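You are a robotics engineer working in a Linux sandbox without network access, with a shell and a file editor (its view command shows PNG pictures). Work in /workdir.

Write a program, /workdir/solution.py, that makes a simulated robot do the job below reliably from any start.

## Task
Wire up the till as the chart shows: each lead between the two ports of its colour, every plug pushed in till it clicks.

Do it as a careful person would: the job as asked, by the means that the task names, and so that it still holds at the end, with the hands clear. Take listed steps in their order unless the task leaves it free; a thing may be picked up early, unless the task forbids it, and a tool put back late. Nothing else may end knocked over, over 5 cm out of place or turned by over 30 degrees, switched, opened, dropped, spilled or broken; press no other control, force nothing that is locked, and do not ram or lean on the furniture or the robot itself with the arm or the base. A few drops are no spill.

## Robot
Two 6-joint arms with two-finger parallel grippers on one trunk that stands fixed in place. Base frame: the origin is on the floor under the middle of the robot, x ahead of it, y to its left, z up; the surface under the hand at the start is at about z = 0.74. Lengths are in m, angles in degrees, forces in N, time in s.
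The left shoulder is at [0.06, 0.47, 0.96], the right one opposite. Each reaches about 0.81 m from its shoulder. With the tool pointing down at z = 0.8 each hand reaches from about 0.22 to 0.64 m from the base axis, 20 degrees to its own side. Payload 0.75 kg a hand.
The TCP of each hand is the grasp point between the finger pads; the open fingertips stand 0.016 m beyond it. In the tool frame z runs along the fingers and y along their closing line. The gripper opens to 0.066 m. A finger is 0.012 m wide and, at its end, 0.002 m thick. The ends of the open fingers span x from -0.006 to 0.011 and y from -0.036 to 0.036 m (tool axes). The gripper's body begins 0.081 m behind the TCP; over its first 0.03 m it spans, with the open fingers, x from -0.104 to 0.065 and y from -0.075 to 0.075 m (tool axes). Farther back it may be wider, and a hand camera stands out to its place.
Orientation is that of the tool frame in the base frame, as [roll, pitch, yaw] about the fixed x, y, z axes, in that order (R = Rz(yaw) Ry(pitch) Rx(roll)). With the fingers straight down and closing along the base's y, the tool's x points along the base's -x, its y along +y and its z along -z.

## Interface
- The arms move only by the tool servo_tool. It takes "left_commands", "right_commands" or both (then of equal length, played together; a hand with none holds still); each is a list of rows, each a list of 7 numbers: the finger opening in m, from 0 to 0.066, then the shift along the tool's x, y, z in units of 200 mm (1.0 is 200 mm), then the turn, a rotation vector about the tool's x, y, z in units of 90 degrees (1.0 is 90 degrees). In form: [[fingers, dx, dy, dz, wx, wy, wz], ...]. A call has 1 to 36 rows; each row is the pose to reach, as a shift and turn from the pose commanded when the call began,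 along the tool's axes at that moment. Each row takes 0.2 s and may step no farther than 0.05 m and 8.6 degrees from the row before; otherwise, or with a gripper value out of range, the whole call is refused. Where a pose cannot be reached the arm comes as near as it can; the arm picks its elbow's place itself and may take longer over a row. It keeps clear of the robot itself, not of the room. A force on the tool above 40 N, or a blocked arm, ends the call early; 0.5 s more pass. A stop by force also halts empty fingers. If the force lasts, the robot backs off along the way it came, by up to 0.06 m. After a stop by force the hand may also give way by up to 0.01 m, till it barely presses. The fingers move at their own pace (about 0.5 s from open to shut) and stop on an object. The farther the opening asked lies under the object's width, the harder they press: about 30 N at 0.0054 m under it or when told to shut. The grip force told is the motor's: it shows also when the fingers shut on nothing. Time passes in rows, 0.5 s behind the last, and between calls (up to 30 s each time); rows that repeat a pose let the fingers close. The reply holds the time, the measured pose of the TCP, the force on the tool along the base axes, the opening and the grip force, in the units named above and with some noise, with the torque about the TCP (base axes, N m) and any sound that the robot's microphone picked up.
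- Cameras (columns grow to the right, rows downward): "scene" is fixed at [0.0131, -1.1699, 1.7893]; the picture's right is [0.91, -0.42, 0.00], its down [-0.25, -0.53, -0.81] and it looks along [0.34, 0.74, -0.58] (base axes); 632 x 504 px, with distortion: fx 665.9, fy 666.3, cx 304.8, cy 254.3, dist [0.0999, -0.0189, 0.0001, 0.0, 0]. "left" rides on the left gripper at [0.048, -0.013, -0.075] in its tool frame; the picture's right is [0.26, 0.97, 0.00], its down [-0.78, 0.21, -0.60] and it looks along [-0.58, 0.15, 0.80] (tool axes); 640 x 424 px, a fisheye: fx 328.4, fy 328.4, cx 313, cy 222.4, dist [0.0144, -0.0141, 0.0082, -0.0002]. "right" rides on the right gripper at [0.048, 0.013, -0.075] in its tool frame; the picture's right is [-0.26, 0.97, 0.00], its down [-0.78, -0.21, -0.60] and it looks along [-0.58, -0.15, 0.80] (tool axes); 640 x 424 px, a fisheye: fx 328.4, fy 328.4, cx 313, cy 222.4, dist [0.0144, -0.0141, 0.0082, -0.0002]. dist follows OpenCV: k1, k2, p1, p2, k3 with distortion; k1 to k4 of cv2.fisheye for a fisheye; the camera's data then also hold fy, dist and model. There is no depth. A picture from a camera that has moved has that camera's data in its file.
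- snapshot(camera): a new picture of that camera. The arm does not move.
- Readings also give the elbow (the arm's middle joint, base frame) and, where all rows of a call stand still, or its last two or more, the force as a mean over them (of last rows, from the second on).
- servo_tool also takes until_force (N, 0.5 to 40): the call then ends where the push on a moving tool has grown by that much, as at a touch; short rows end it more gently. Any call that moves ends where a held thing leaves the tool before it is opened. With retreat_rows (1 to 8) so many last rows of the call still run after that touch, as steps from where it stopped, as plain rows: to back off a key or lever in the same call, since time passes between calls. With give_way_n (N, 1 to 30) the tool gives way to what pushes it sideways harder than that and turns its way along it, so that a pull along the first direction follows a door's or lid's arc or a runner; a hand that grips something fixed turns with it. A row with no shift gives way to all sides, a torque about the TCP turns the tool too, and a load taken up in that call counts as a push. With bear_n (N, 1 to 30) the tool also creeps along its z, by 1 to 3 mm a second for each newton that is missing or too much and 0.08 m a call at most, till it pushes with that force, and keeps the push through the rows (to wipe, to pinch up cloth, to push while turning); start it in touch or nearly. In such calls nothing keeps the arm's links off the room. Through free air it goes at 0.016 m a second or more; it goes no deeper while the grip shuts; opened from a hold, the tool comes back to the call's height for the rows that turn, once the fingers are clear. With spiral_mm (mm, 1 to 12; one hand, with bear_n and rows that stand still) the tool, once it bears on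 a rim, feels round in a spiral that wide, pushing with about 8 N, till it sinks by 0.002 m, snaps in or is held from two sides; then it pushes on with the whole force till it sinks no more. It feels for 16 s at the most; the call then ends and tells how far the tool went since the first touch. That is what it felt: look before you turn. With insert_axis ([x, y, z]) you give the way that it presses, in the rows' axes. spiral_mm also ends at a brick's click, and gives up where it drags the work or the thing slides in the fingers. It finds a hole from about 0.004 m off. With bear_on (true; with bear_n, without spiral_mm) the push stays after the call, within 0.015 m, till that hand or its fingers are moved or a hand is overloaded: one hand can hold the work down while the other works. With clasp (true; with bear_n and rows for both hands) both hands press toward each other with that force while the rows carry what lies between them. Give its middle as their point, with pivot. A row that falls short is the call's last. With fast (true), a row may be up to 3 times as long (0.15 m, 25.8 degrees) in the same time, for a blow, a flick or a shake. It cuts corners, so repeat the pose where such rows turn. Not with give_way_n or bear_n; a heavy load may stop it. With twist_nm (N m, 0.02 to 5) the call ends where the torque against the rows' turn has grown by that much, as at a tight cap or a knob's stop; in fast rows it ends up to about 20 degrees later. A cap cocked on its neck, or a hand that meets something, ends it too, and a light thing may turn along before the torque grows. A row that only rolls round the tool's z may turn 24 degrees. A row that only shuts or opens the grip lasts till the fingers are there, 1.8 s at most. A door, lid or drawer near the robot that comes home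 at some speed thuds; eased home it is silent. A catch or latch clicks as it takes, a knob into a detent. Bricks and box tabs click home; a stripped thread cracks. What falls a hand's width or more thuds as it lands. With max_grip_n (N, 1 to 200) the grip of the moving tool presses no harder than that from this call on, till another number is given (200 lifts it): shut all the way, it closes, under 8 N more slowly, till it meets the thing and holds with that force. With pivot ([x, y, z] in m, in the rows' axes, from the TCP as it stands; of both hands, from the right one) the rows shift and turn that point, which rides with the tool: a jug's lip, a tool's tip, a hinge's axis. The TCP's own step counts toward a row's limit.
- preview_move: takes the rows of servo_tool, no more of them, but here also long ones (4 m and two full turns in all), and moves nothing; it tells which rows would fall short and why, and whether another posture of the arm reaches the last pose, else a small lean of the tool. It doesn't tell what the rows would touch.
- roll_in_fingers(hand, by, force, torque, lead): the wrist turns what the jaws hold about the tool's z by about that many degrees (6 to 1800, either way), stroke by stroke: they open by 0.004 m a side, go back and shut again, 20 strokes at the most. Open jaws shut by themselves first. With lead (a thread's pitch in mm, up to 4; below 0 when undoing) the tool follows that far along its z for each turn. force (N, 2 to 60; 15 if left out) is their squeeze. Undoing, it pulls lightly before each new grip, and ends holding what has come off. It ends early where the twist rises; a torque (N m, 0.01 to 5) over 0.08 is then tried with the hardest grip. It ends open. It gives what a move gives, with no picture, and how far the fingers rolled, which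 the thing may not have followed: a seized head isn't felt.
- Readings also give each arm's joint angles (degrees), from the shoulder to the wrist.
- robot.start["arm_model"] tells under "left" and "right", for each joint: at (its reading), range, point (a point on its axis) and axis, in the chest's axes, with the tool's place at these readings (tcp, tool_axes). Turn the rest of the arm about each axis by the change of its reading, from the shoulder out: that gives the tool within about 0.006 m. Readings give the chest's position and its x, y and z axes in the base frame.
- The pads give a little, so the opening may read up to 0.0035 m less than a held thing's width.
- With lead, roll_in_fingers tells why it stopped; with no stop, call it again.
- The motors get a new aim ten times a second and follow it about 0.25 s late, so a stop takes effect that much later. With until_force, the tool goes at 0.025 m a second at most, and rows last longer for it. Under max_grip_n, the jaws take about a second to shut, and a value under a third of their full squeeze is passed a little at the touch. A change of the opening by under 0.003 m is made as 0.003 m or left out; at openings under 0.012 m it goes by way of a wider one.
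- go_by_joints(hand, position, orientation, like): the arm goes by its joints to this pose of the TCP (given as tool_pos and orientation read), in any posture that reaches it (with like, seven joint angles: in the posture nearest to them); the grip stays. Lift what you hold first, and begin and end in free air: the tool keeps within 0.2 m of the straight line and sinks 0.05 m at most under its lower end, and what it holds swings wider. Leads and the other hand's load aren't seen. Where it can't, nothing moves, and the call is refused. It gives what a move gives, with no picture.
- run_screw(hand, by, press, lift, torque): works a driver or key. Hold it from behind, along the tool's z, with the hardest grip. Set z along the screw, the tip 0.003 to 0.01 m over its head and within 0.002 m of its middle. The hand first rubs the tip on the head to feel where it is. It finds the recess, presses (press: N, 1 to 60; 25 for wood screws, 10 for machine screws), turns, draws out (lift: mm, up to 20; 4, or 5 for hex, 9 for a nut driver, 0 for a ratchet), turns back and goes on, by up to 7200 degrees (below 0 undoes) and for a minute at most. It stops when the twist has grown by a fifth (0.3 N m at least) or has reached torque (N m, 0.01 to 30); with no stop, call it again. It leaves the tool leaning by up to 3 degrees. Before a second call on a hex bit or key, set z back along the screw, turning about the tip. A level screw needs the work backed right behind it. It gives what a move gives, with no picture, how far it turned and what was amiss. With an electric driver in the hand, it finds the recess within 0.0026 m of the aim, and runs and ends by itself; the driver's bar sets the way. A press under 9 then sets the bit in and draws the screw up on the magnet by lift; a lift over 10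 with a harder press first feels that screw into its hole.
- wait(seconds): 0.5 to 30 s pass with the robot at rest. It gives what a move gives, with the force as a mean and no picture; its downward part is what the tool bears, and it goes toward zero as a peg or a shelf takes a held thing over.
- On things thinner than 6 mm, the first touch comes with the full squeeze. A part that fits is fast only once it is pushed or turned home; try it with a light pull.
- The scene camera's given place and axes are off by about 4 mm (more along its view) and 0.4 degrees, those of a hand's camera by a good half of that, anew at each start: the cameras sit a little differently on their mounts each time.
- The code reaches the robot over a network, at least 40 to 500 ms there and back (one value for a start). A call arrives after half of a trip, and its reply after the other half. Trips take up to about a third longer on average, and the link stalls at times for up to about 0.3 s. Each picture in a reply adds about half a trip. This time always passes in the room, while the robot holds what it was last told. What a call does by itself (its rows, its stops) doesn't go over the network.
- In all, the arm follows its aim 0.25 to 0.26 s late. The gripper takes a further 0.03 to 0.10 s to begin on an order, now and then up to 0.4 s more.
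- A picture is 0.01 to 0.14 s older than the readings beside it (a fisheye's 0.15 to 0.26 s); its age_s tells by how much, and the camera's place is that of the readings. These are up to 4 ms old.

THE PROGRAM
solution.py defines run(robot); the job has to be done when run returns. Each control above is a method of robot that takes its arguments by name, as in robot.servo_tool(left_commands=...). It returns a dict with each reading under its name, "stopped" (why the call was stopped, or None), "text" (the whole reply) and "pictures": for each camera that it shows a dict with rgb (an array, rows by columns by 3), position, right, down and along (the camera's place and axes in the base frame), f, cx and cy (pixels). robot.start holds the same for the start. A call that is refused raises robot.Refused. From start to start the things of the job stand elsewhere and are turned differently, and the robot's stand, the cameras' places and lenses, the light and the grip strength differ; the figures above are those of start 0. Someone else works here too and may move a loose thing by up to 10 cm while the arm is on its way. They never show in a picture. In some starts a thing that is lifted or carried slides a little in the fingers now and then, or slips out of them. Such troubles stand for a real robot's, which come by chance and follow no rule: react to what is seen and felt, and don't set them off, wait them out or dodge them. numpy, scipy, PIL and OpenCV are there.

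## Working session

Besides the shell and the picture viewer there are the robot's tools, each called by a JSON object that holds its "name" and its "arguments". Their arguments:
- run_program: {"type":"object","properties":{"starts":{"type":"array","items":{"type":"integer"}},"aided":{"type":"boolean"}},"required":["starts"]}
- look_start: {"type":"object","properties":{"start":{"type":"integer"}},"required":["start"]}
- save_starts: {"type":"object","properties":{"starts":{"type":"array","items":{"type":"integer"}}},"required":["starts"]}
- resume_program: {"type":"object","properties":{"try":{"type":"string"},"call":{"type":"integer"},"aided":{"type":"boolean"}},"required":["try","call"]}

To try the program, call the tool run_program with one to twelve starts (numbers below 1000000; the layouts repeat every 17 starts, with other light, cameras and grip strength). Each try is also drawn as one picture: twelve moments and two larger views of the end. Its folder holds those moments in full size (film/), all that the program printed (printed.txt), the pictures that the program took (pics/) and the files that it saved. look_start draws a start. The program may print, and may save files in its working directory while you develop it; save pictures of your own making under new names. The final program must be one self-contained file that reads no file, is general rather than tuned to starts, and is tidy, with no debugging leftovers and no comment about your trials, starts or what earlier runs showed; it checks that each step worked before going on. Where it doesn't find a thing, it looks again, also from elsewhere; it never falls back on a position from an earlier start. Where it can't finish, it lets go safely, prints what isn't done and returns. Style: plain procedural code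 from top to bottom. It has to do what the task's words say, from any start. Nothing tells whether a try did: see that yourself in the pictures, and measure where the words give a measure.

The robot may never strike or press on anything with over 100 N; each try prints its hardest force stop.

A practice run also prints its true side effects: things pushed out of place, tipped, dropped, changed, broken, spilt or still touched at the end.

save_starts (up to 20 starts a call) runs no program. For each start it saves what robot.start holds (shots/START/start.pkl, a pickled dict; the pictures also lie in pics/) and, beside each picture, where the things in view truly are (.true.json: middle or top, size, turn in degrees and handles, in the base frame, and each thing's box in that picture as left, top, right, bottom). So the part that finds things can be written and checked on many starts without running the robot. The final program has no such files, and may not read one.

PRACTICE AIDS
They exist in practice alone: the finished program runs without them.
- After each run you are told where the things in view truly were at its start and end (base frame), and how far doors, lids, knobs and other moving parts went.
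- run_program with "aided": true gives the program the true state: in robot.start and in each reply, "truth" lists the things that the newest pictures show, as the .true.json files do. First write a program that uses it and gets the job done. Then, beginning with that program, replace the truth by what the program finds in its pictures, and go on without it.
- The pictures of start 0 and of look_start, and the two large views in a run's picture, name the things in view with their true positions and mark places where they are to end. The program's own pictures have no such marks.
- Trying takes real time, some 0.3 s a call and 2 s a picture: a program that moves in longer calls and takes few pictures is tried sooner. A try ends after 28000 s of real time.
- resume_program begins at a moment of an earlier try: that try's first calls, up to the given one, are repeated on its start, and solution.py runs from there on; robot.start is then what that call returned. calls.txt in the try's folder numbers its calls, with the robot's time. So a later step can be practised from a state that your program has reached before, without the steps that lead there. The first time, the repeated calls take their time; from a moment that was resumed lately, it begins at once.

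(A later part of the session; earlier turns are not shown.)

```bash
cd /workdir && ls && wc -l src/*.py && cat dev/build.sh && cat src/a_head.py src/b_vision.py
```

```text
__pycache__
dev
out
pics
runs
shots
solution.py
src
src_bak_033
src_bak_044
src_bak_045
src_bak_064
src_bak_070
src_bak_073
src_bak_079
src_bak_080
src_bak_083
start0
   241 src/a_head.py
   373 src/b_vision.py
   125 src/c_motion.py
   283 src/d_world.py
   344 src/e_plan.py
   523 src/f_act.py
    80 src/g_main.py
  1969 total
#!/bin/bash
# dev/build.sh experiment
cd /workdir; cat src/[a-h]_*.py dev/rec.py dev/trace.py dev/x.py dev/$1.py > solution.py; python -m py_compile solution.py && wc -l solution.py
"""Wire up the till: each of the four leads goes between the two ports of its colour."""
import itertools

import cv2
import numpy as np
from scipy import ndimage
from scipy.optimize import least_squares
from scipy.sparse.csgraph import dijkstra
from scipy.spatial.distance import cdist
from scipy.spatial.transform import Rotation

HANDS = ("left", "right")
COLOURS = ("yellow", "red", "blue", "green")
TABLE_Z = 0.74
PORT_Z = 0.7853
RAD = np.pi / 180

# A plug's frame lies in the middle of its body: x toward the tip, y across its wide side.
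BODY = {"yellow": (0.015, 0.0085, 0.0065), "red": (0.015, 0.0065, 0.0065),
        "blue": (0.015, 0.0085, 0.0065), "green": (0.015, 0.0105, 0.0065)}
TIP = {"yellow": 0.013, "red": 0.010, "blue": 0.009, "green": 0.009}
ROUNDING = 0.0023
BOOT = (0.010, 0.0046, 0.003)  # length, radius at the body, radius at the cord
BY_BOOT = -0.022  # where along a plug the fingers take it by its boot
BY_CORD = -0.045  # and by its cord, to leave its body free for the other hand
PEEK = 0.045  # the opening at which the camera sees well between the fingers
CORD_WIDTHS = (0.0008, 0.011)  # between what openings the fingers hold a cord
THICKNESS = {"yellow": 0.004, "red": 0.00375, "blue": 0.00375, "green": 0.00375}  # of the cords, as they show in pictures
CORD_END = np.array([-0.035, 0, 0])  # where the cord begins to bend behind a plug
LOOP = 0.28  # how far the loop of a loose lead lies behind its plugs

# A port's frame lies in the middle of its coloured plate: x into the device, z up.
PLATE = (0.01485, 0.01085, 0.0036)  # half width, half height, corner radius
HOLE = {"yellow": (0.0073, 0.0054, 0.0002), "red": (0.0038, 0.0039, 0.0037),
        "blue": (0.0073, 0.0037, 0.0002), "green": (0.0084, 0.0038, 0.0002)}

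# The devices from left to right, as on the chart. Ports: how far left of the middle of the face they lie.
# Boxes: from and to behind the face, half width, top. Push: how many newtons the device takes without sliding.
DEVICES = {"cash drawer": {"ports": {"yellow": -0.085}, "push": 16, "boxes": [(0, 0.285, 0.125, 0.83)]},
           "printer": {"ports": {"yellow": 0.05, "red": 0.0, "blue": -0.05}, "push": 8.5,
                       "boxes": [(0, 0.18, 0.08, 0.825), (0.032, 0.15, 0.066, 0.865)]},
           "till": {"ports": {"blue": 0.07, "red": 0.0, "green": -0.07}, "push": 16,
                    "boxes": [(0, 0.2, 0.12, 0.822), (0.115, 0.2, 0.12, 1.0)]},
           "scale": {"ports": {"green": 0.055}, "push": 12, "boxes": [(0, 0.2, 0.105, 0.836)]}}
DECK = (0.174, 0.838)  # front edge and top of the deck that carries the arms

WOOD = np.array([130.0, 104.0, 72.0])
HUE = {"yellow": (41, 66, 0.55), "red": (-18, 13, 0.42),  # from, to, least saturation
       "blue": (197, 240, 0.42), "green": (110, 165, 0.36)}
TINT = {"yellow": (0, 1, -1.2), "red": (1, -1.15, 0), "blue": (-0.5, -0.5, 1), "green": (-1, 1, 0)}

# By how much each joint reads beyond its aim after turning up, and after turning down.
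LAG = np.array([[-0.14, -0.55, -0.42, -0.04, -0.05, -0.1], [0.14, 1.55, 0.4, 0.04, 0.22, 0.1]]) * RAD
STIFFNESS = np.array([170, 200, 370, 75, 160, 20])  # N m per radian
JOINT_RANGE = np.array([[-170, -100, 28, -110, 10, -168], [170, 67, 170, 110, 122, 168]])

PAD = np.array([0.003, 0.0, 0.012])  # the spot between the fingertips that holds a plug, in the tool's frame
FINGER_EDGE = np.array([[-0.031, 0.0076, -0.06], [0, 0, 0.016]])  # the far edge of a shut finger, as the camera sees it
MARGIN = 5  # pixels beside a finger's edge that are not trusted
# Points on the outside of the gripper's rail, far block, camera and wrist, in the tool's frame.
GRIPPER = np.array([*itertools.product((-0.024, 0, 0.022), np.linspace(-0.075, 0.075, 11), (-0.08, -0.1)),
                    *itertools.product((-0.104, -0.08, -0.055), (-0.023, 0, 0.023), (-0.098, -0.138)),
                    *itertools.product((0.04, 0.065), (-0.025, 0, 0.025), (-0.068, -0.09)),
                    *itertools.product((-0.03, 0.03), (-0.03, 0.03), (-0.13, -0.17, -0.21))])
# The same for a finger, its y counted from its pad, beginning with the four corners of its tip.
FINGER = np.array([(x, y, 0.016 - t) for t in (0, 0.008, 0.016, 0.024, 0.033, 0.042, 0.052, 0.063, 0.075)
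                   for y in (0, min(0.002 + 0.42 * t, 0.028))
                   for x in np.linspace(-min(0.002 + 0.42 * t, 0.029), min(0.008 + 0.35 * t, 0.029), 5 if y and t else 2)])
WIGGLE = np.tile([2.2, 5.5, -2.2, -5.5], 8) * RAD  # rolling the hand to and fro, row by row
WIDE_WIGGLE = np.tile([4.5, 9, 1.8, -4.5, -9, -1.8], 5) * RAD
FINE_WIGGLE = np.tile([1.0, 2.5, -1.0, -2.5], 8) * RAD
DETOURS = ((0, 0), (0, 0.025), (0.4, 0.025), (0, 0.06), (0.6, 0.06), (1, 0.11), (1, 0.17))  # share inward, metres up
SIDE = {"left": 1, "right": -1}
ORDER = ("yellow", "green", "red", "blue")

# Where the left hand looks from (x, y, z, heading, tilt); the right hand's posts are their mirror images.
POSTS = [(0.28, 0.03, 0.96, 0, -10), (0.31, 0.02, 0.88, -10, 20), (0.33, -0.02, 0.93, 60, 0),
         (0.33, 0.28, 0.93, -60, 0), (0.31, 0.28, 0.88, 10, 20), (0.28, 0.25, 0.96, 0, -10),
         (0.3, 0.15, 0.9, 0, 25), (0.3, 0.36, 0.92, 20, 10), (0.26, 0.15, 0.93, 30, -20), (0.33, 0.14, 0.9, -30, 0)]
# Where the tip is aimed across a port, try after try.
AIM_OFFSETS = [(0, 0), (0, 0), (0, 0.0012), (0, -0.0012), (0.0012, 0), (-0.0012, 0), (0, 0.0022), (0, -0.0022)]

ARM = {}
TABLE = {}  # the x of its edge on the robot's side
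FACES = {}  # each device's face, as a frame like that of a port
PORTS = [{"device": name, "colour": colour, "offset": offset, "wired": False, "lost": False, "tries": 0}
         for name, device in DEVICES.items() for colour, offset in device["ports"].items()]
LOOSE = {colour: [] for colour in COLOURS}  # the plugs on the table, the latest seen first
CELL = 0.002
GRID = np.stack(np.meshgrid(np.arange(0.1, 0.7, CELL), np.arange(-0.6, 0.6, CELL), TABLE_Z + 0.002, indexing="ij"), -1)[:, :, 0]
CORDS = np.zeros(GRID.shape[:2], int)  # for each cell of the table: 0, or the number of the colour lying there
RISES = np.zeros(GRID.shape)  # and how far above the table that cord runs
SNAGS = {colour: [] for colour in COLOURS}  # where a cord runs in under a device, and how much of it is free
ENDS = {}  # where the left and the right plug of such a lead lay at first
MISSES = []  # grips that have failed, with the pose of the plug
RESTS = []  # where plugs have been laid down
HEARD = []


# ---------------------------------------------------------------- geometry

def rot_x(a):
    c, s = np.cos(a), np.sin(a)
    return np.array([[1, 0, 0], [0, c, -s], [0, s, c]])


def rot_y(a):
    c, s = np.cos(a), np.sin(a)
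    return np.array([[c, 0, s], [0, 1, 0], [-s, 0, c]])


def rot_z(a):
    c, s = np.cos(a), np.sin(a)
    return np.array([[c, -s, 0], [s, c, 0], [0, 0, 1]])


def frame(place=(0, 0, 0), turn=np.eye(3)):
    pose = np.eye(4)
    pose[:3, :3], pose[:3, 3] = turn, place
    return pose


def twist_frame(twist):
    return frame(twist[:3], cv2.Rodrigues(np.array(twist[3:], float))[0])


def frame_twist(pose):
    return np.r_[pose[:3, 3], Rotation.from_matrix(pose[:3, :3]).as_rotvec()]


def inverse(pose):
    return frame(-pose[:3, 3] @ pose[:3, :3], pose[:3, :3].T)


def shifted(pose, shift):
    """The pose moved along the base axes."""
    return frame(pose[:3, 3] + shift, pose[:3, :3])


def apply(pose, points):
    return points @ pose[:3, :3].T + pose[:3, 3]


def heading(pose):
    return np.arctan2(pose[1, 0], pose[0, 0])


def gap(a, b):
    return np.linalg.norm(a[:3, 3] - b[:3, 3])


def unit(v):
    return v / (np.linalg.norm(v, axis=-1, keepdims=True) + 1e-12)


# ---------------------------------------------------------------- the arms' kinematics

def read_pose(reply, hand):
    turn = Rotation.from_euler("xyz", reply[hand + "_orientation"], degrees=True)
    return frame(reply[hand + "_tool_pos"], turn.as_matrix())


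def camera_pose(picture):
    u, _, v = np.linalg.svd(np.array([picture["right"], picture["down"], picture["along"]]).T)
    return frame(picture["position"], u @ v)


def set_up_arm(start, hand):
    model = start["arm_model"][hand]
    shoulder, elbow, wrist = np.array(model["point"])[[1, 3, 5]]
    upper = elbow - shoulder
    arm = ARM[hand] = {
        "sign": np.sign(model["axis"][0][2]),
        "shoulder": shoulder + start["chest position"],
        "upper": np.linalg.norm(upper),
        "fore": np.linalg.norm(wrist - elbow),
        "tool": np.linalg.norm(model["tcp"] - wrist),
        "crank": np.arctan2(np.hypot(*upper[:2]), upper[2]) - model["at"][1] * RAD,
        "errors": np.zeros(17),
        "gain": wood_gain(start["pictures"][hand]["rgb"]),
        "opening": 0.066,
        "width": 0.066,
        "load": None,
        "aim": read_pose(start, hand),
        "way": np.ones(6)}
    arm["mount"] = inverse(arm["aim"]) @ camera_pose(start["pictures"][hand])
    arm["joints"] = joints_for(hand, arm["aim"])


def pose_for(hand, q):
    arm = ARM[hand]
    s, turn = arm["sign"], rot_z(arm["sign"] * q[0])
    place = arm["shoulder"] + (turn @ rot_y(q[1] + arm["crank"]))[:, 2] * arm["upper"]
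    turn = turn @ rot_y(q[1] + q[2])
    place = place + turn[:, 2] * arm["fore"]
    turn = turn @ rot_z(s * q[3]) @ rot_y(q[4]) @ rot_z(s * q[5])
    return frame(place + turn[:, 2] * arm["tool"], turn)


def joints_for(hand, pose):
    """Joint angles with the elbow up; beyond its reach the arm is stretched toward the pose."""
    arm = ARM[hand]
    s, a, b = arm["sign"], arm["upper"], arm["fore"]
    wrist = pose[:3, 3] - pose[:3, 2] * arm["tool"] - arm["shoulder"]
    waist = np.arctan2(wrist[1], wrist[0])
    bend = np.arccos(np.clip((wrist @ wrist - a * a - b * b) / (2 * a * b), -1, 1))
    lean = np.arctan2(np.hypot(*wrist[:2]), wrist[2]) - np.arctan2(b * np.sin(bend), a + b * np.cos(bend))
    m = (rot_z(waist) @ rot_y(lean + bend)).T @ pose[:3, :3]
    return np.array([s * waist, lean - arm["crank"], bend + arm["crank"], s * np.arctan2(m[1, 2], m[0, 2]),
                     np.arccos(np.clip(m[2, 2], -1, 1)), s * np.arctan2(m[2, 1], -m[2, 0])])


def base_error(hand, errors):
    shoulder = frame(ARM[hand]["shoulder"])
    return shoulder @ twist_frame(np.r_[errors[12:], 0]) @ inverse(shoulder)


def true_tool(hand, q=None, errors=None):
    """Where the tool really is at these readings. The errors: 6 joint offsets, 6 of the camera's mount, 5 of the base."""
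    q = ARM[hand]["joints"] if q is None else q
    errors = ARM[hand]["errors"] if errors is None else errors
    return base_error(hand, errors) @ pose_for(hand, q + errors[:6])


def true_camera(hand, q, errors=None):
    errors = ARM[hand]["errors"] if errors is None else errors
    return true_tool(hand, q, errors) @ ARM[hand]["mount"] @ twist_frame(errors[6:12])


def jacobian(hand, point):
    """How a point in the tool's frame moves with each joint."""
    q = ARM[hand]["joints"]
    return np.array([apply(true_tool(hand, q + d), point) - apply(true_tool(hand), point) for d in np.eye(6) * 1e-5]).T / 1e-5


def readings_for(hand, pose):
    """What the joints read when the tool really is at this pose."""
    errors = ARM[hand]["errors"]
    return joints_for(hand, inverse(base_error(hand, errors)) @ pose) - errors[:6]


# ---------------------------------------------------------------- pictures

def wood_gain(rgb):
    """Gains for red, green and blue that give the table top its usual colour, where it is neither shaded nor washed out."""
    hue, sat, value = cv2.split(cv2.cvtColor(np.float32(rgb) / 255, cv2.COLOR_RGB2HSV))
    brown = (hue > 22) & (hue < 44) & (sat > 0.18) & (sat < 0.62)
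    wood = np.float32(rgb[brown & (value > 0.65 * np.percentile(value * brown, 90)) & (value < 0.95)])
    return WOOD / WOOD[1] / np.median(wood / wood[:, 1:2], axis=0) if len(wood) > 2000 else np.ones(3)


def fisheye(lens, angle):
    k, a2 = lens["dist"], angle * angle
    return 1 + a2 * (k[0] + a2 * (k[1] + a2 * (k[2] + a2 * k[3])))


def to_rays(lens, pixels):
    flat = (pixels - [lens["cx"], lens["cy"]]) / [lens["f"], lens["fy"]]
    angle = radius = np.linalg.norm(flat, axis=-1, keepdims=True)
    for _ in range(4):
        angle = radius / fisheye(lens, angle)
    return np.concatenate([unit(flat) * np.sin(angle), np.cos(angle)], axis=-1)


def to_pixels(lens, points):
    angle = np.arccos(np.clip(unit(points)[..., 2:], -1, 1))
    return unit(points[..., :2]) * angle * fisheye(lens, angle) * [lens["f"], lens["fy"]] + [lens["cx"], lens["cy"]]


def sample(image, pixels, outside=0.0):
    return ndimage.map_coordinates(np.float32(image), [pixels[..., 1], pixels[..., 0]], order=1, cval=outside)


def outline(image, mask, colour):
    """Points on the rim of a colour's patches, to a fraction of a pixel, with their outward directions."""
    rows, cols = np.nonzero(mask & ~ndimage.binary_erosion(mask, border_value=1))
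    down, right = np.gradient(cv2.GaussianBlur(np.float32(mask), (0, 0), 1.2))
    out = -np.c_[right[rows, cols], down[rows, cols]]
    keep = np.linalg.norm(out, axis=1) > 0.08
    points, out = np.c_[cols, rows][keep].astype(float), unit(out[keep])
    tint = cv2.GaussianBlur(image @ np.float32(TINT[colour]), (0, 0), 0.6)
    steps = np.linspace(-3, 3, 13)
    for _ in range(2):
        across = sample(tint, points[:, None] + steps[:, None] * out[:, None])
        low = across[:, -3:].mean(axis=1)
        rise = np.maximum(across[:, :3].mean(axis=1) - low, 1e-3)
        share = np.clip((across - low[:, None]) / rise[:, None], -0.1, 1.1)
        move = 0.5 * (share.sum(axis=1) - share[:, 0] / 2 - share[:, -1] / 2) - 3
        points = points + np.clip(move, -2, 2)[:, None] * out
    keep = (rise > 10) & (abs(move) < 0.7) & (points > 4).all(axis=1) & (points < np.array(mask.shape[::-1]) - 5).all(axis=1)
    return points[keep], out[keep]


def make_view(hand, picture):
    arm = ARM[hand]
    lens = {key: picture[key] for key in ("f", "fy", "cx", "cy", "dist")}
    image = np.float32(picture["rgb"] * arm["gain"])
    hue, sat, value = cv2.split(cv2.cvtColor(cv2.GaussianBlur(image, (0, 0), 0.7) / 255, cv2.COLOR_RGB2HSV))
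    fading = np.where(value > 0.93, 0.85, 1)  # near white, colours turn pale and wood turns yellowish
    view = {"hand": hand, "lens": lens, "mask": {}, "edges": {}, "hue": hue, "sat": sat, "value": value,
            "wood": (hue > 20) & (hue < np.where((fading < 1) & (sat < 0.44), 60, 46)) & (sat > 0.28 * fading) & (value > 0.12),
< truncated lines 332-388 >
...) - 0.0009 * depth, points, out * np.sign(lean)[:, None]


def fit(view, colour, rim, guess, spread, gates=(6, 4, 3, 2, 1.5, 1.5), start=None):
    """Moves a pose till its shape lies on the colour's outline. The spread tells how far (m) and by how
    many degrees it may be off the guess, along its own axes. Gives the pose and the length of rim matched (m)."""
    rays, outs = view["edges"][colour]
    pose = guess if start is None else start
    toward = apply(inverse(view["camera"]), pose[:3, 3])
    near = (np.linalg.norm(np.cross(rays, toward), axis=1) < 0.036) & (rays @ toward > 0)
    rays, outs = rays[near], outs[near]
    pixel = np.linalg.norm(toward) / view["lens"]["f"]
    firmness = 1 / (np.array(spread) * [1, 1, 1, RAD, RAD, RAD]) ** 2
    if len(rays) < 12:
        return pose, 0.0
    for gate in gates:
        camera = inverse(pose) @ view["camera"]
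        miss, points, out = rim(colour, camera[:3, 3], rays @ camera[:3, :3].T)
        agrees = np.sum(out * (outs @ camera[:3, :3].T), axis=1) > 0.7
        weight = agrees * np.clip(1 - (miss / pixel / gate) ** 2, 0, 1) ** 2
        rows = np.c_[out, np.cross(points, out)]
        weighted = rows.T * weight / (0.8 * pixel) ** 2
        off = frame_twist(inverse(guess) @ pose)
        pose = pose @ twist_frame(np.linalg.solve(weighted @ rows + np.diag(firmness), weighted @ miss - firmness * off))
    return pose, np.sum(weight > 0.2) * pixel


def plug_points(colour):
    """Points whose hulls make up a plug's body and its boot."""
    corners = np.array(np.meshgrid([-1, 1], [-1, 1], [-1, 1])).reshape(3, -1).T
    body = (corners[:, None] * (np.array(BODY[colour]) - 0.002 * (1 - np.eye(3)))).reshape(-1, 3)
    ring = np.array([[0, np.cos(a), np.sin(a)] for a in np.arange(8) * np.pi / 4])
    back = np.array([-BODY[colour][0], 0, 0])
    return body, np.vstack([back + ring * BOOT[1], back - [BOOT[0], 0, 0] + ring * BOOT[2]])


def lying_plug(colour, x, y, yaw, on_side):
    return frame([x, y, TABLE_Z + BODY[colour][1 if on_side else 2]], rot_z(yaw) @ rot_x(on_side * np.pi / 2))


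def draw_hull(shape, pixels):
    canvas = np.zeros(shape, np.uint8)
    cv2.fillConvexPoly(canvas, cv2.convexHull(np.int32(np.round(pixels * 8))), 1, shift=3)
    return canvas


def match_plug(view, colour, spot, free):
    """The likeliest poses of a plug lying near a spot on the table, by matching its silhouette to the free mask."""
    eye, step = view["camera"][:3, 3], 0.001
    along = unit(spot - eye)
    right = unit(np.cross(along, view["camera"][:3, 1]))
    axes = np.array([right, np.cross(along, right)])
    grid = (np.stack(np.meshgrid(np.arange(101), np.arange(101)), axis=-1) - 50) * step
    patch = sample(np.maximum(free, 0.4 * view["covered"][colour]), to_pixels(view["lens"], apply(inverse(view["camera"]), spot + grid @ axes)))
    found = []
    for on_side in (False, True)[:1 + (colour != "red")]:
        for yaw in np.arange(0, 360, 12) * RAD:
            pose = lying_plug(colour, *spot[:2], yaw, on_side)
            ways = [apply(pose, part) - eye for part in plug_points(colour)]
            body, boot = [draw_hull((71, 71), (w * ((spot - eye) @ along / (w @ along))[:, None]) @ axes.T / step + 35) for w in ways]
            whole = body | boot
            pattern = np.float32(whole) + 1.5 * (whole - body) - 0.8 * (cv2.dilate(whole, np.ones((7, 7))) - whole)
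            _, score, _, best = cv2.minMaxLoc(cv2.matchTemplate(patch, np.float32(pattern), cv2.TM_CCORR))
            way = spot + (np.array(best) - 15) * step @ axes - eye
            place = eye + way * (spot[2] - eye[2]) / way[2]
            found.append((score / pattern.clip(0).sum(), on_side, lying_plug(colour, *place[:2], yaw, on_side)))
    return sorted(found, key=lambda f: -f[0])


def plug_look(view, colour, pose):
    """How well a plug at this pose explains the picture: the share of its body and of its boot in its colour,
    and its silhouette. What another lead covers is left out of the count, up to a part."""
    mask, covered = view["mask"][colour], view["covered"][colour]
    local = inverse(view["camera"]) @ pose
    body, boot = [draw_hull(mask.shape, to_pixels(view["lens"], apply(local, part))) > 0 for part in plug_points(colour)]
    shares = [mask[part].sum() / max((part & ~covered).sum(), 0.6 * part.sum(), 1) for part in (body, boot & ~body)]
    return shares[0], shares[1] if (boot & ~body).any() else 1.0, body | boot


def find_plugs(view, colour, rough=False):
    """The plugs of a colour that lie on the table, each as a dict with its pose. Rough: the camera's pose is still in doubt."""
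    bridged = cv2.morphologyEx(np.uint8(view["mask"][colour]), cv2.MORPH_CLOSE, cv2.getStructuringElement(cv2.MORPH_ELLIPSE, (21, 21)))
    free = view["mask"][colour] | (bridged > 0) & view["covered"][colour]
    eye, turn = view["camera"][:3, 3], view["camera"][:3, :3]
    thickness = cv2.distanceTransform(np.uint8(free), cv2.DIST_L2, 5)
    rows, cols = np.nonzero((thickness > 2.5) & (thickness >= cv2.dilate(thickness, np.ones((7, 7)))))
    rays = to_rays(view["lens"], np.c_[cols, rows].astype(float)) @ turn.T
    depth = (TABLE_Z + 0.0065 - eye[2]) / np.minimum(rays[:, 2], -1e-3)
    spots, radius = eye + rays * depth[:, None], thickness[rows, cols] * depth / view["lens"]["f"]
    likely = (radius > 0.0042) & (radius < 0.017) & (depth < 0.5) & (rays[:, 2] < -0.3) & (spots[:, 0] < 0.72)
    spread = (0.02, 0.02, 0.02, 4, 4, 20) if rough else (0.01, 0.01, 0.002, 4, 3, 20)
    plugs, tried = [], []
    for i in sorted(np.nonzero(likely)[0], key=lambda i: -radius[i]):
        if not free[rows[i], cols[i]] or any(np.linalg.norm(spots[i] - t) < 0.012 for t in tried):
            continue
        tried.append(spots[i])
        matches, fits = match_plug(view, colour, spots[i], free), []
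        for score, on_side, guess in matches:
            if score < max(0.5, matches[0][0] - 0.12) or len(fits) == 4:
                break
            if any(on_side == f["on_side"] and guess[:3, 0] @ f["pose"][:3, 0] > 0.8 for f in fits):
                continue
            order = [0, 2, 1, 3, 5, 4] if on_side else range(6)
            pose, rim = fit(view, colour, plug_rim, guess, np.array(spread)[order])
            body, boot, shape = plug_look(view, colour, pose)
            shown = 1 - min(0.35, (view["covered"][colour] & shape).sum() / max(shape.sum(), 1))
            off = abs(pose[2, 3] - guess[2, 3]) / spread[2]
            fits.append({"colour": colour, "pose": pose, "on_side": on_side, "rim": rim, "filled": body, "shown": shown, "shape": shape,
                         "merit": rim / 0.11 + body + 0.5 * boot - 0.02 * off ** 2 - 0.04 * on_side})
        best = max(fits, key=lambda f: f["merit"], default=None)
        if best and min(best["rim"] / 0.045, best["filled"] / 0.7, free[best["shape"]].mean() / 0.6) > best["shown"]:
            shape = best.pop("shape")
            free &= ~shape
            around = ndimage.binary_dilation(shape, iterations=6) & ~ndimage.binary_dilation(shape, iterations=2)
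            if (view["wood"] | view["covered"][colour])[around].mean() > 0.35:
                plugs.append(best)
    return plugs


def raised_cord(view, colour):
    """Points along a colour's cord where it runs through the air near by. How thick it looks tells how far off it is."""
    rays, outs = view["edges"][colour]
    near = -0.26 * rays @ view["camera"][2, :3] > view["camera"][2, 3] - TABLE_Z
    rays, outs = rays[near], outs[near]
    apart = cdist(rays, rays)
    facing = (outs @ outs.T < -0.93) & (apart ** 2 - (outs @ rays.T) ** 2 < (1.2 / view["lens"]["f"]) ** 2) & (outs @ rays.T < -0.006)
    pairs = [(i, np.where(facing[i], apart[i], np.inf).argmin()) for i in np.nonzero(facing.any(axis=1))[0]]
    points = apply(view["camera"], np.array([unit(rays[i] + rays[j]) * THICKNESS[colour] / apart[i, j] for i, j in pairs]).reshape(-1, 3))
    points = points[(abs(points[:, 2] - TABLE_Z - 0.035) < 0.021) & (np.linalg.norm(points - view["camera"][:3, 3], axis=1) < 0.19)]
    return points[(cdist(points, points) < 0.004).sum(axis=1) > 10]


def find_ports(view, colour, rough=False):
    """The poses of the empty ports of a colour that are wholly in sight."""
    eye, turn = view["camera"][:3, 3], view["camera"][:3, :3]
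    labels, _ = ndimage.label(view["mask"][colour])
    ports = []
    for label, box in enumerate(ndimage.find_objects(labels), 1):
        patch = labels[box] == label
        if not 80 < patch.sum() < 12000:
            continue
        pixels = np.argwhere(patch)[:, ::-1] + [box[1].start, box[0].start]
        hull = cv2.convexHull(np.int32(pixels))
        area = cv2.contourArea(hull) + cv2.arcLength(hull, True) / 2
        ray = turn @ to_rays(view["lens"], pixels.mean(axis=0))
        if patch.sum() < 0.5 * area or ray[0] < 0.2:
            continue
        fits = []
        for yaw in (0, -25 * RAD, 25 * RAD):
            facing = max(ray @ rot_z(yaw)[:, 0], 0.1)
            place = eye + ray * view["lens"]["f"] * np.sqrt(4 * PLATE[0] * PLATE[1] * facing / area)
            if abs(place[2] - PORT_Z) > 0.06 or not 0.3 < place[0] < 0.75:
                continue
            if not rough:
                place = eye + ray * (PORT_Z - eye[2]) / ray[2] if ray[2] < -0.25 else place
            spread = (0.03, 0.03, 0.03, 4, 4, 15) if rough else (0.02, 0.02, 0.002, 0.3, 0.3, 15)
            pose, rim = fit(view, colour, plate_rim, frame(place, rot_z(yaw)), spread, (8, 5, 3, 2, 1.5, 1.5))
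            whole = (cv2.arcLength(hull, True) + 2 * np.sqrt(np.pi * max(area - patch.sum(), 0))) * gap(pose, view["camera"]) / view["lens"]["f"]
            fits.append((rim / whole, pose))
        share, pose = max(fits, key=lambda f: f[0], default=(0, None))
        if share > 0.55 and abs(pose[2, 3] - PORT_Z) < (0.04 if rough else 0.008) and plate_look(view, colour, pose):
            ports.append(pose)
    return ports


def plate_look(view, colour, pose):
    """Whether the picture shows this colour all over the plate, faintly at most in its hole, and not around it."""
    grid = np.array(np.meshgrid(np.linspace(-0.018, 0.018, 25), np.linspace(-0.014, 0.014, 21))).reshape(2, -1).T
    pixels = to_pixels(view["lens"], apply(inverse(view["camera"]) @ pose, np.c_[np.zeros(len(grid)), grid]))
    seen = sample(view["mask"][colour], pixels)
    strength = seen * sample(view["sat"] * view["value"], pixels)
    distance, hole = plate_distance(colour, grid), box_distance(grid, HOLE[colour][:2], HOLE[colour][2]) < -0.0015
    plate, around = distance < -0.0015, (distance > 0.0015) & ~hole
    return seen[plate].mean() > 0.88 and strength[hole].mean() < 0.65 * strength[plate].mean() and seen[around].mean() < 0.25


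# ---------------------------------------------------------------- calibration

def group_sightings(views, rough):
    """Gathers what the views show into landmarks: (height, [(view, place in its camera's frame), ...])."""
    marks = []
    for view in views:
        view["camera"] = true_camera(view["hand"], view["joints"])
        for colour in COLOURS:
            sights = [("port", PORT_Z, pose) for pose in find_ports(view, colour, rough)]
            sights += [("plug", TABLE_Z + BODY[colour][1 if p["on_side"] else 2], p["pose"])
                       for p in find_plugs(view, colour, rough) if p["filled"] > 0.88 and p["rim"] > 0.07]
            for kind, height, pose in sights:
                sight = (view, apply(inverse(view["camera"]), pose[:3, 3]))
                marks.append({"kind": (kind, colour), "height": height, "sights": [sight]})
    return marks


def mark_place(mark):
    return np.median([apply(true_camera(view["hand"], view["joints"]), local) for view, local in mark["sights"]], axis=0)


def merge_marks(marks, reach):
    """Joins sightings of one kind from different views, the nearest first."""
    marks = [dict(mark, place=mark_place(mark)) for mark in marks]
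    while True:
        pairs = [(np.linalg.norm(a["place"] - b["place"]) / reach[a["kind"][0]], i, j)
                 for i, a in enumerate(marks) for j, b in enumerate(marks[:i])
                 if a["kind"] == b["kind"] and not any(u is v for u, _ in a["sights"] for v, _ in b["sights"])]
        if not pairs or min(pairs)[0] > 1:
            return marks
        _, i, j = min(pairs)
        other = marks.pop(i)
        marks[j]["sights"] = marks[j]["sights"] + other["sights"]
        marks[j]["place"] = mark_place(marks[j])


def adjust(views, marks):
    """Finds the arms' errors that make all sightings of each landmark agree."""
    spread = np.r_[np.array([1, 0.7, 0.7, 3, 2, 3]) * RAD, [0.0012] * 3, [0.2 * RAD] * 3, [0.003] * 3, [0.4 * RAD] * 2]
    sights = [(k, next(i for i, v in enumerate(views) if v is view), local)
              for k, mark in enumerate(marks) for view, local in mark["sights"]]
    which, where, local = (np.array(column) for column in zip(*sights))
    heights = np.array([mark["height"] for mark in marks])
    sure = np.array([0.0005 if mark["kind"][0] == "port" else 0.001 for mark in marks])
    ranges = np.linalg.norm(local, axis=1, keepdims=True)
    ways = local / ranges

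    def misfit(x):
        errors = dict(zip(HANDS, x.reshape(2, -1) * spread))
        cameras = np.array([true_camera(v["hand"], v["joints"], errors[v["hand"]]) for v in views])[where]
        places = np.einsum("nij,nj->ni", cameras[:, :3, :3], local) + cameras[:, :3, 3]
        along = np.einsum("nij,nj->ni", cameras[:, :3, :3], ways)
        outer = along[:, :, None] * along[:, None, :]
        root = (np.eye(3) - outer) / (0.0003 + 0.0015 * ranges[..., None]) + outer / (0.15 * ranges[..., None] ** 2)
        info, pull = np.zeros((len(marks), 3, 3)), np.zeros((len(marks), 3))
        info[:, 2, 2], pull[:, 2] = 1 / sure ** 2, heights / sure ** 2
        np.add.at(info, which, root @ root)
        np.add.at(pull, which, np.einsum("nij,nj->ni", root @ root, places))
        best = np.linalg.solve(info, pull[..., None])[..., 0]
        return np.r_[np.einsum("nij,nj->ni", root, places - best[which]).ravel(), (best[:, 2] - heights) / sure, x]

    x = np.concatenate([ARM[hand]["errors"] / spread for hand in HANDS])
    for loss in ("soft_l1", "cauchy"):
        x = least_squares(misfit, x, loss=loss, f_scale=2.0, max_nfev=25).x
    for hand, errors in zip(HANDS, x.reshape(2, -1) * spread):
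        ARM[hand]["errors"] = errors


def calibrate(views):
    """Works out the arms' errors from the plugs and ports in the views. Gives the landmarks."""
    sightings = group_sightings(views, True)
    adjust(views, sightings)
    adjust(views, merge_marks(sightings, {"port": 0.05, "plug": 0.015}))
    adjust(views, merge_marks(sightings, {"port": 0.03, "plug": 0.012}))
    marks = merge_marks(group_sightings(views, False), {"port": 0.02, "plug": 0.008})
    adjust(views, marks)
    for view in views:
        view["camera"] = true_camera(view["hand"], view["joints"])
    return marks
```

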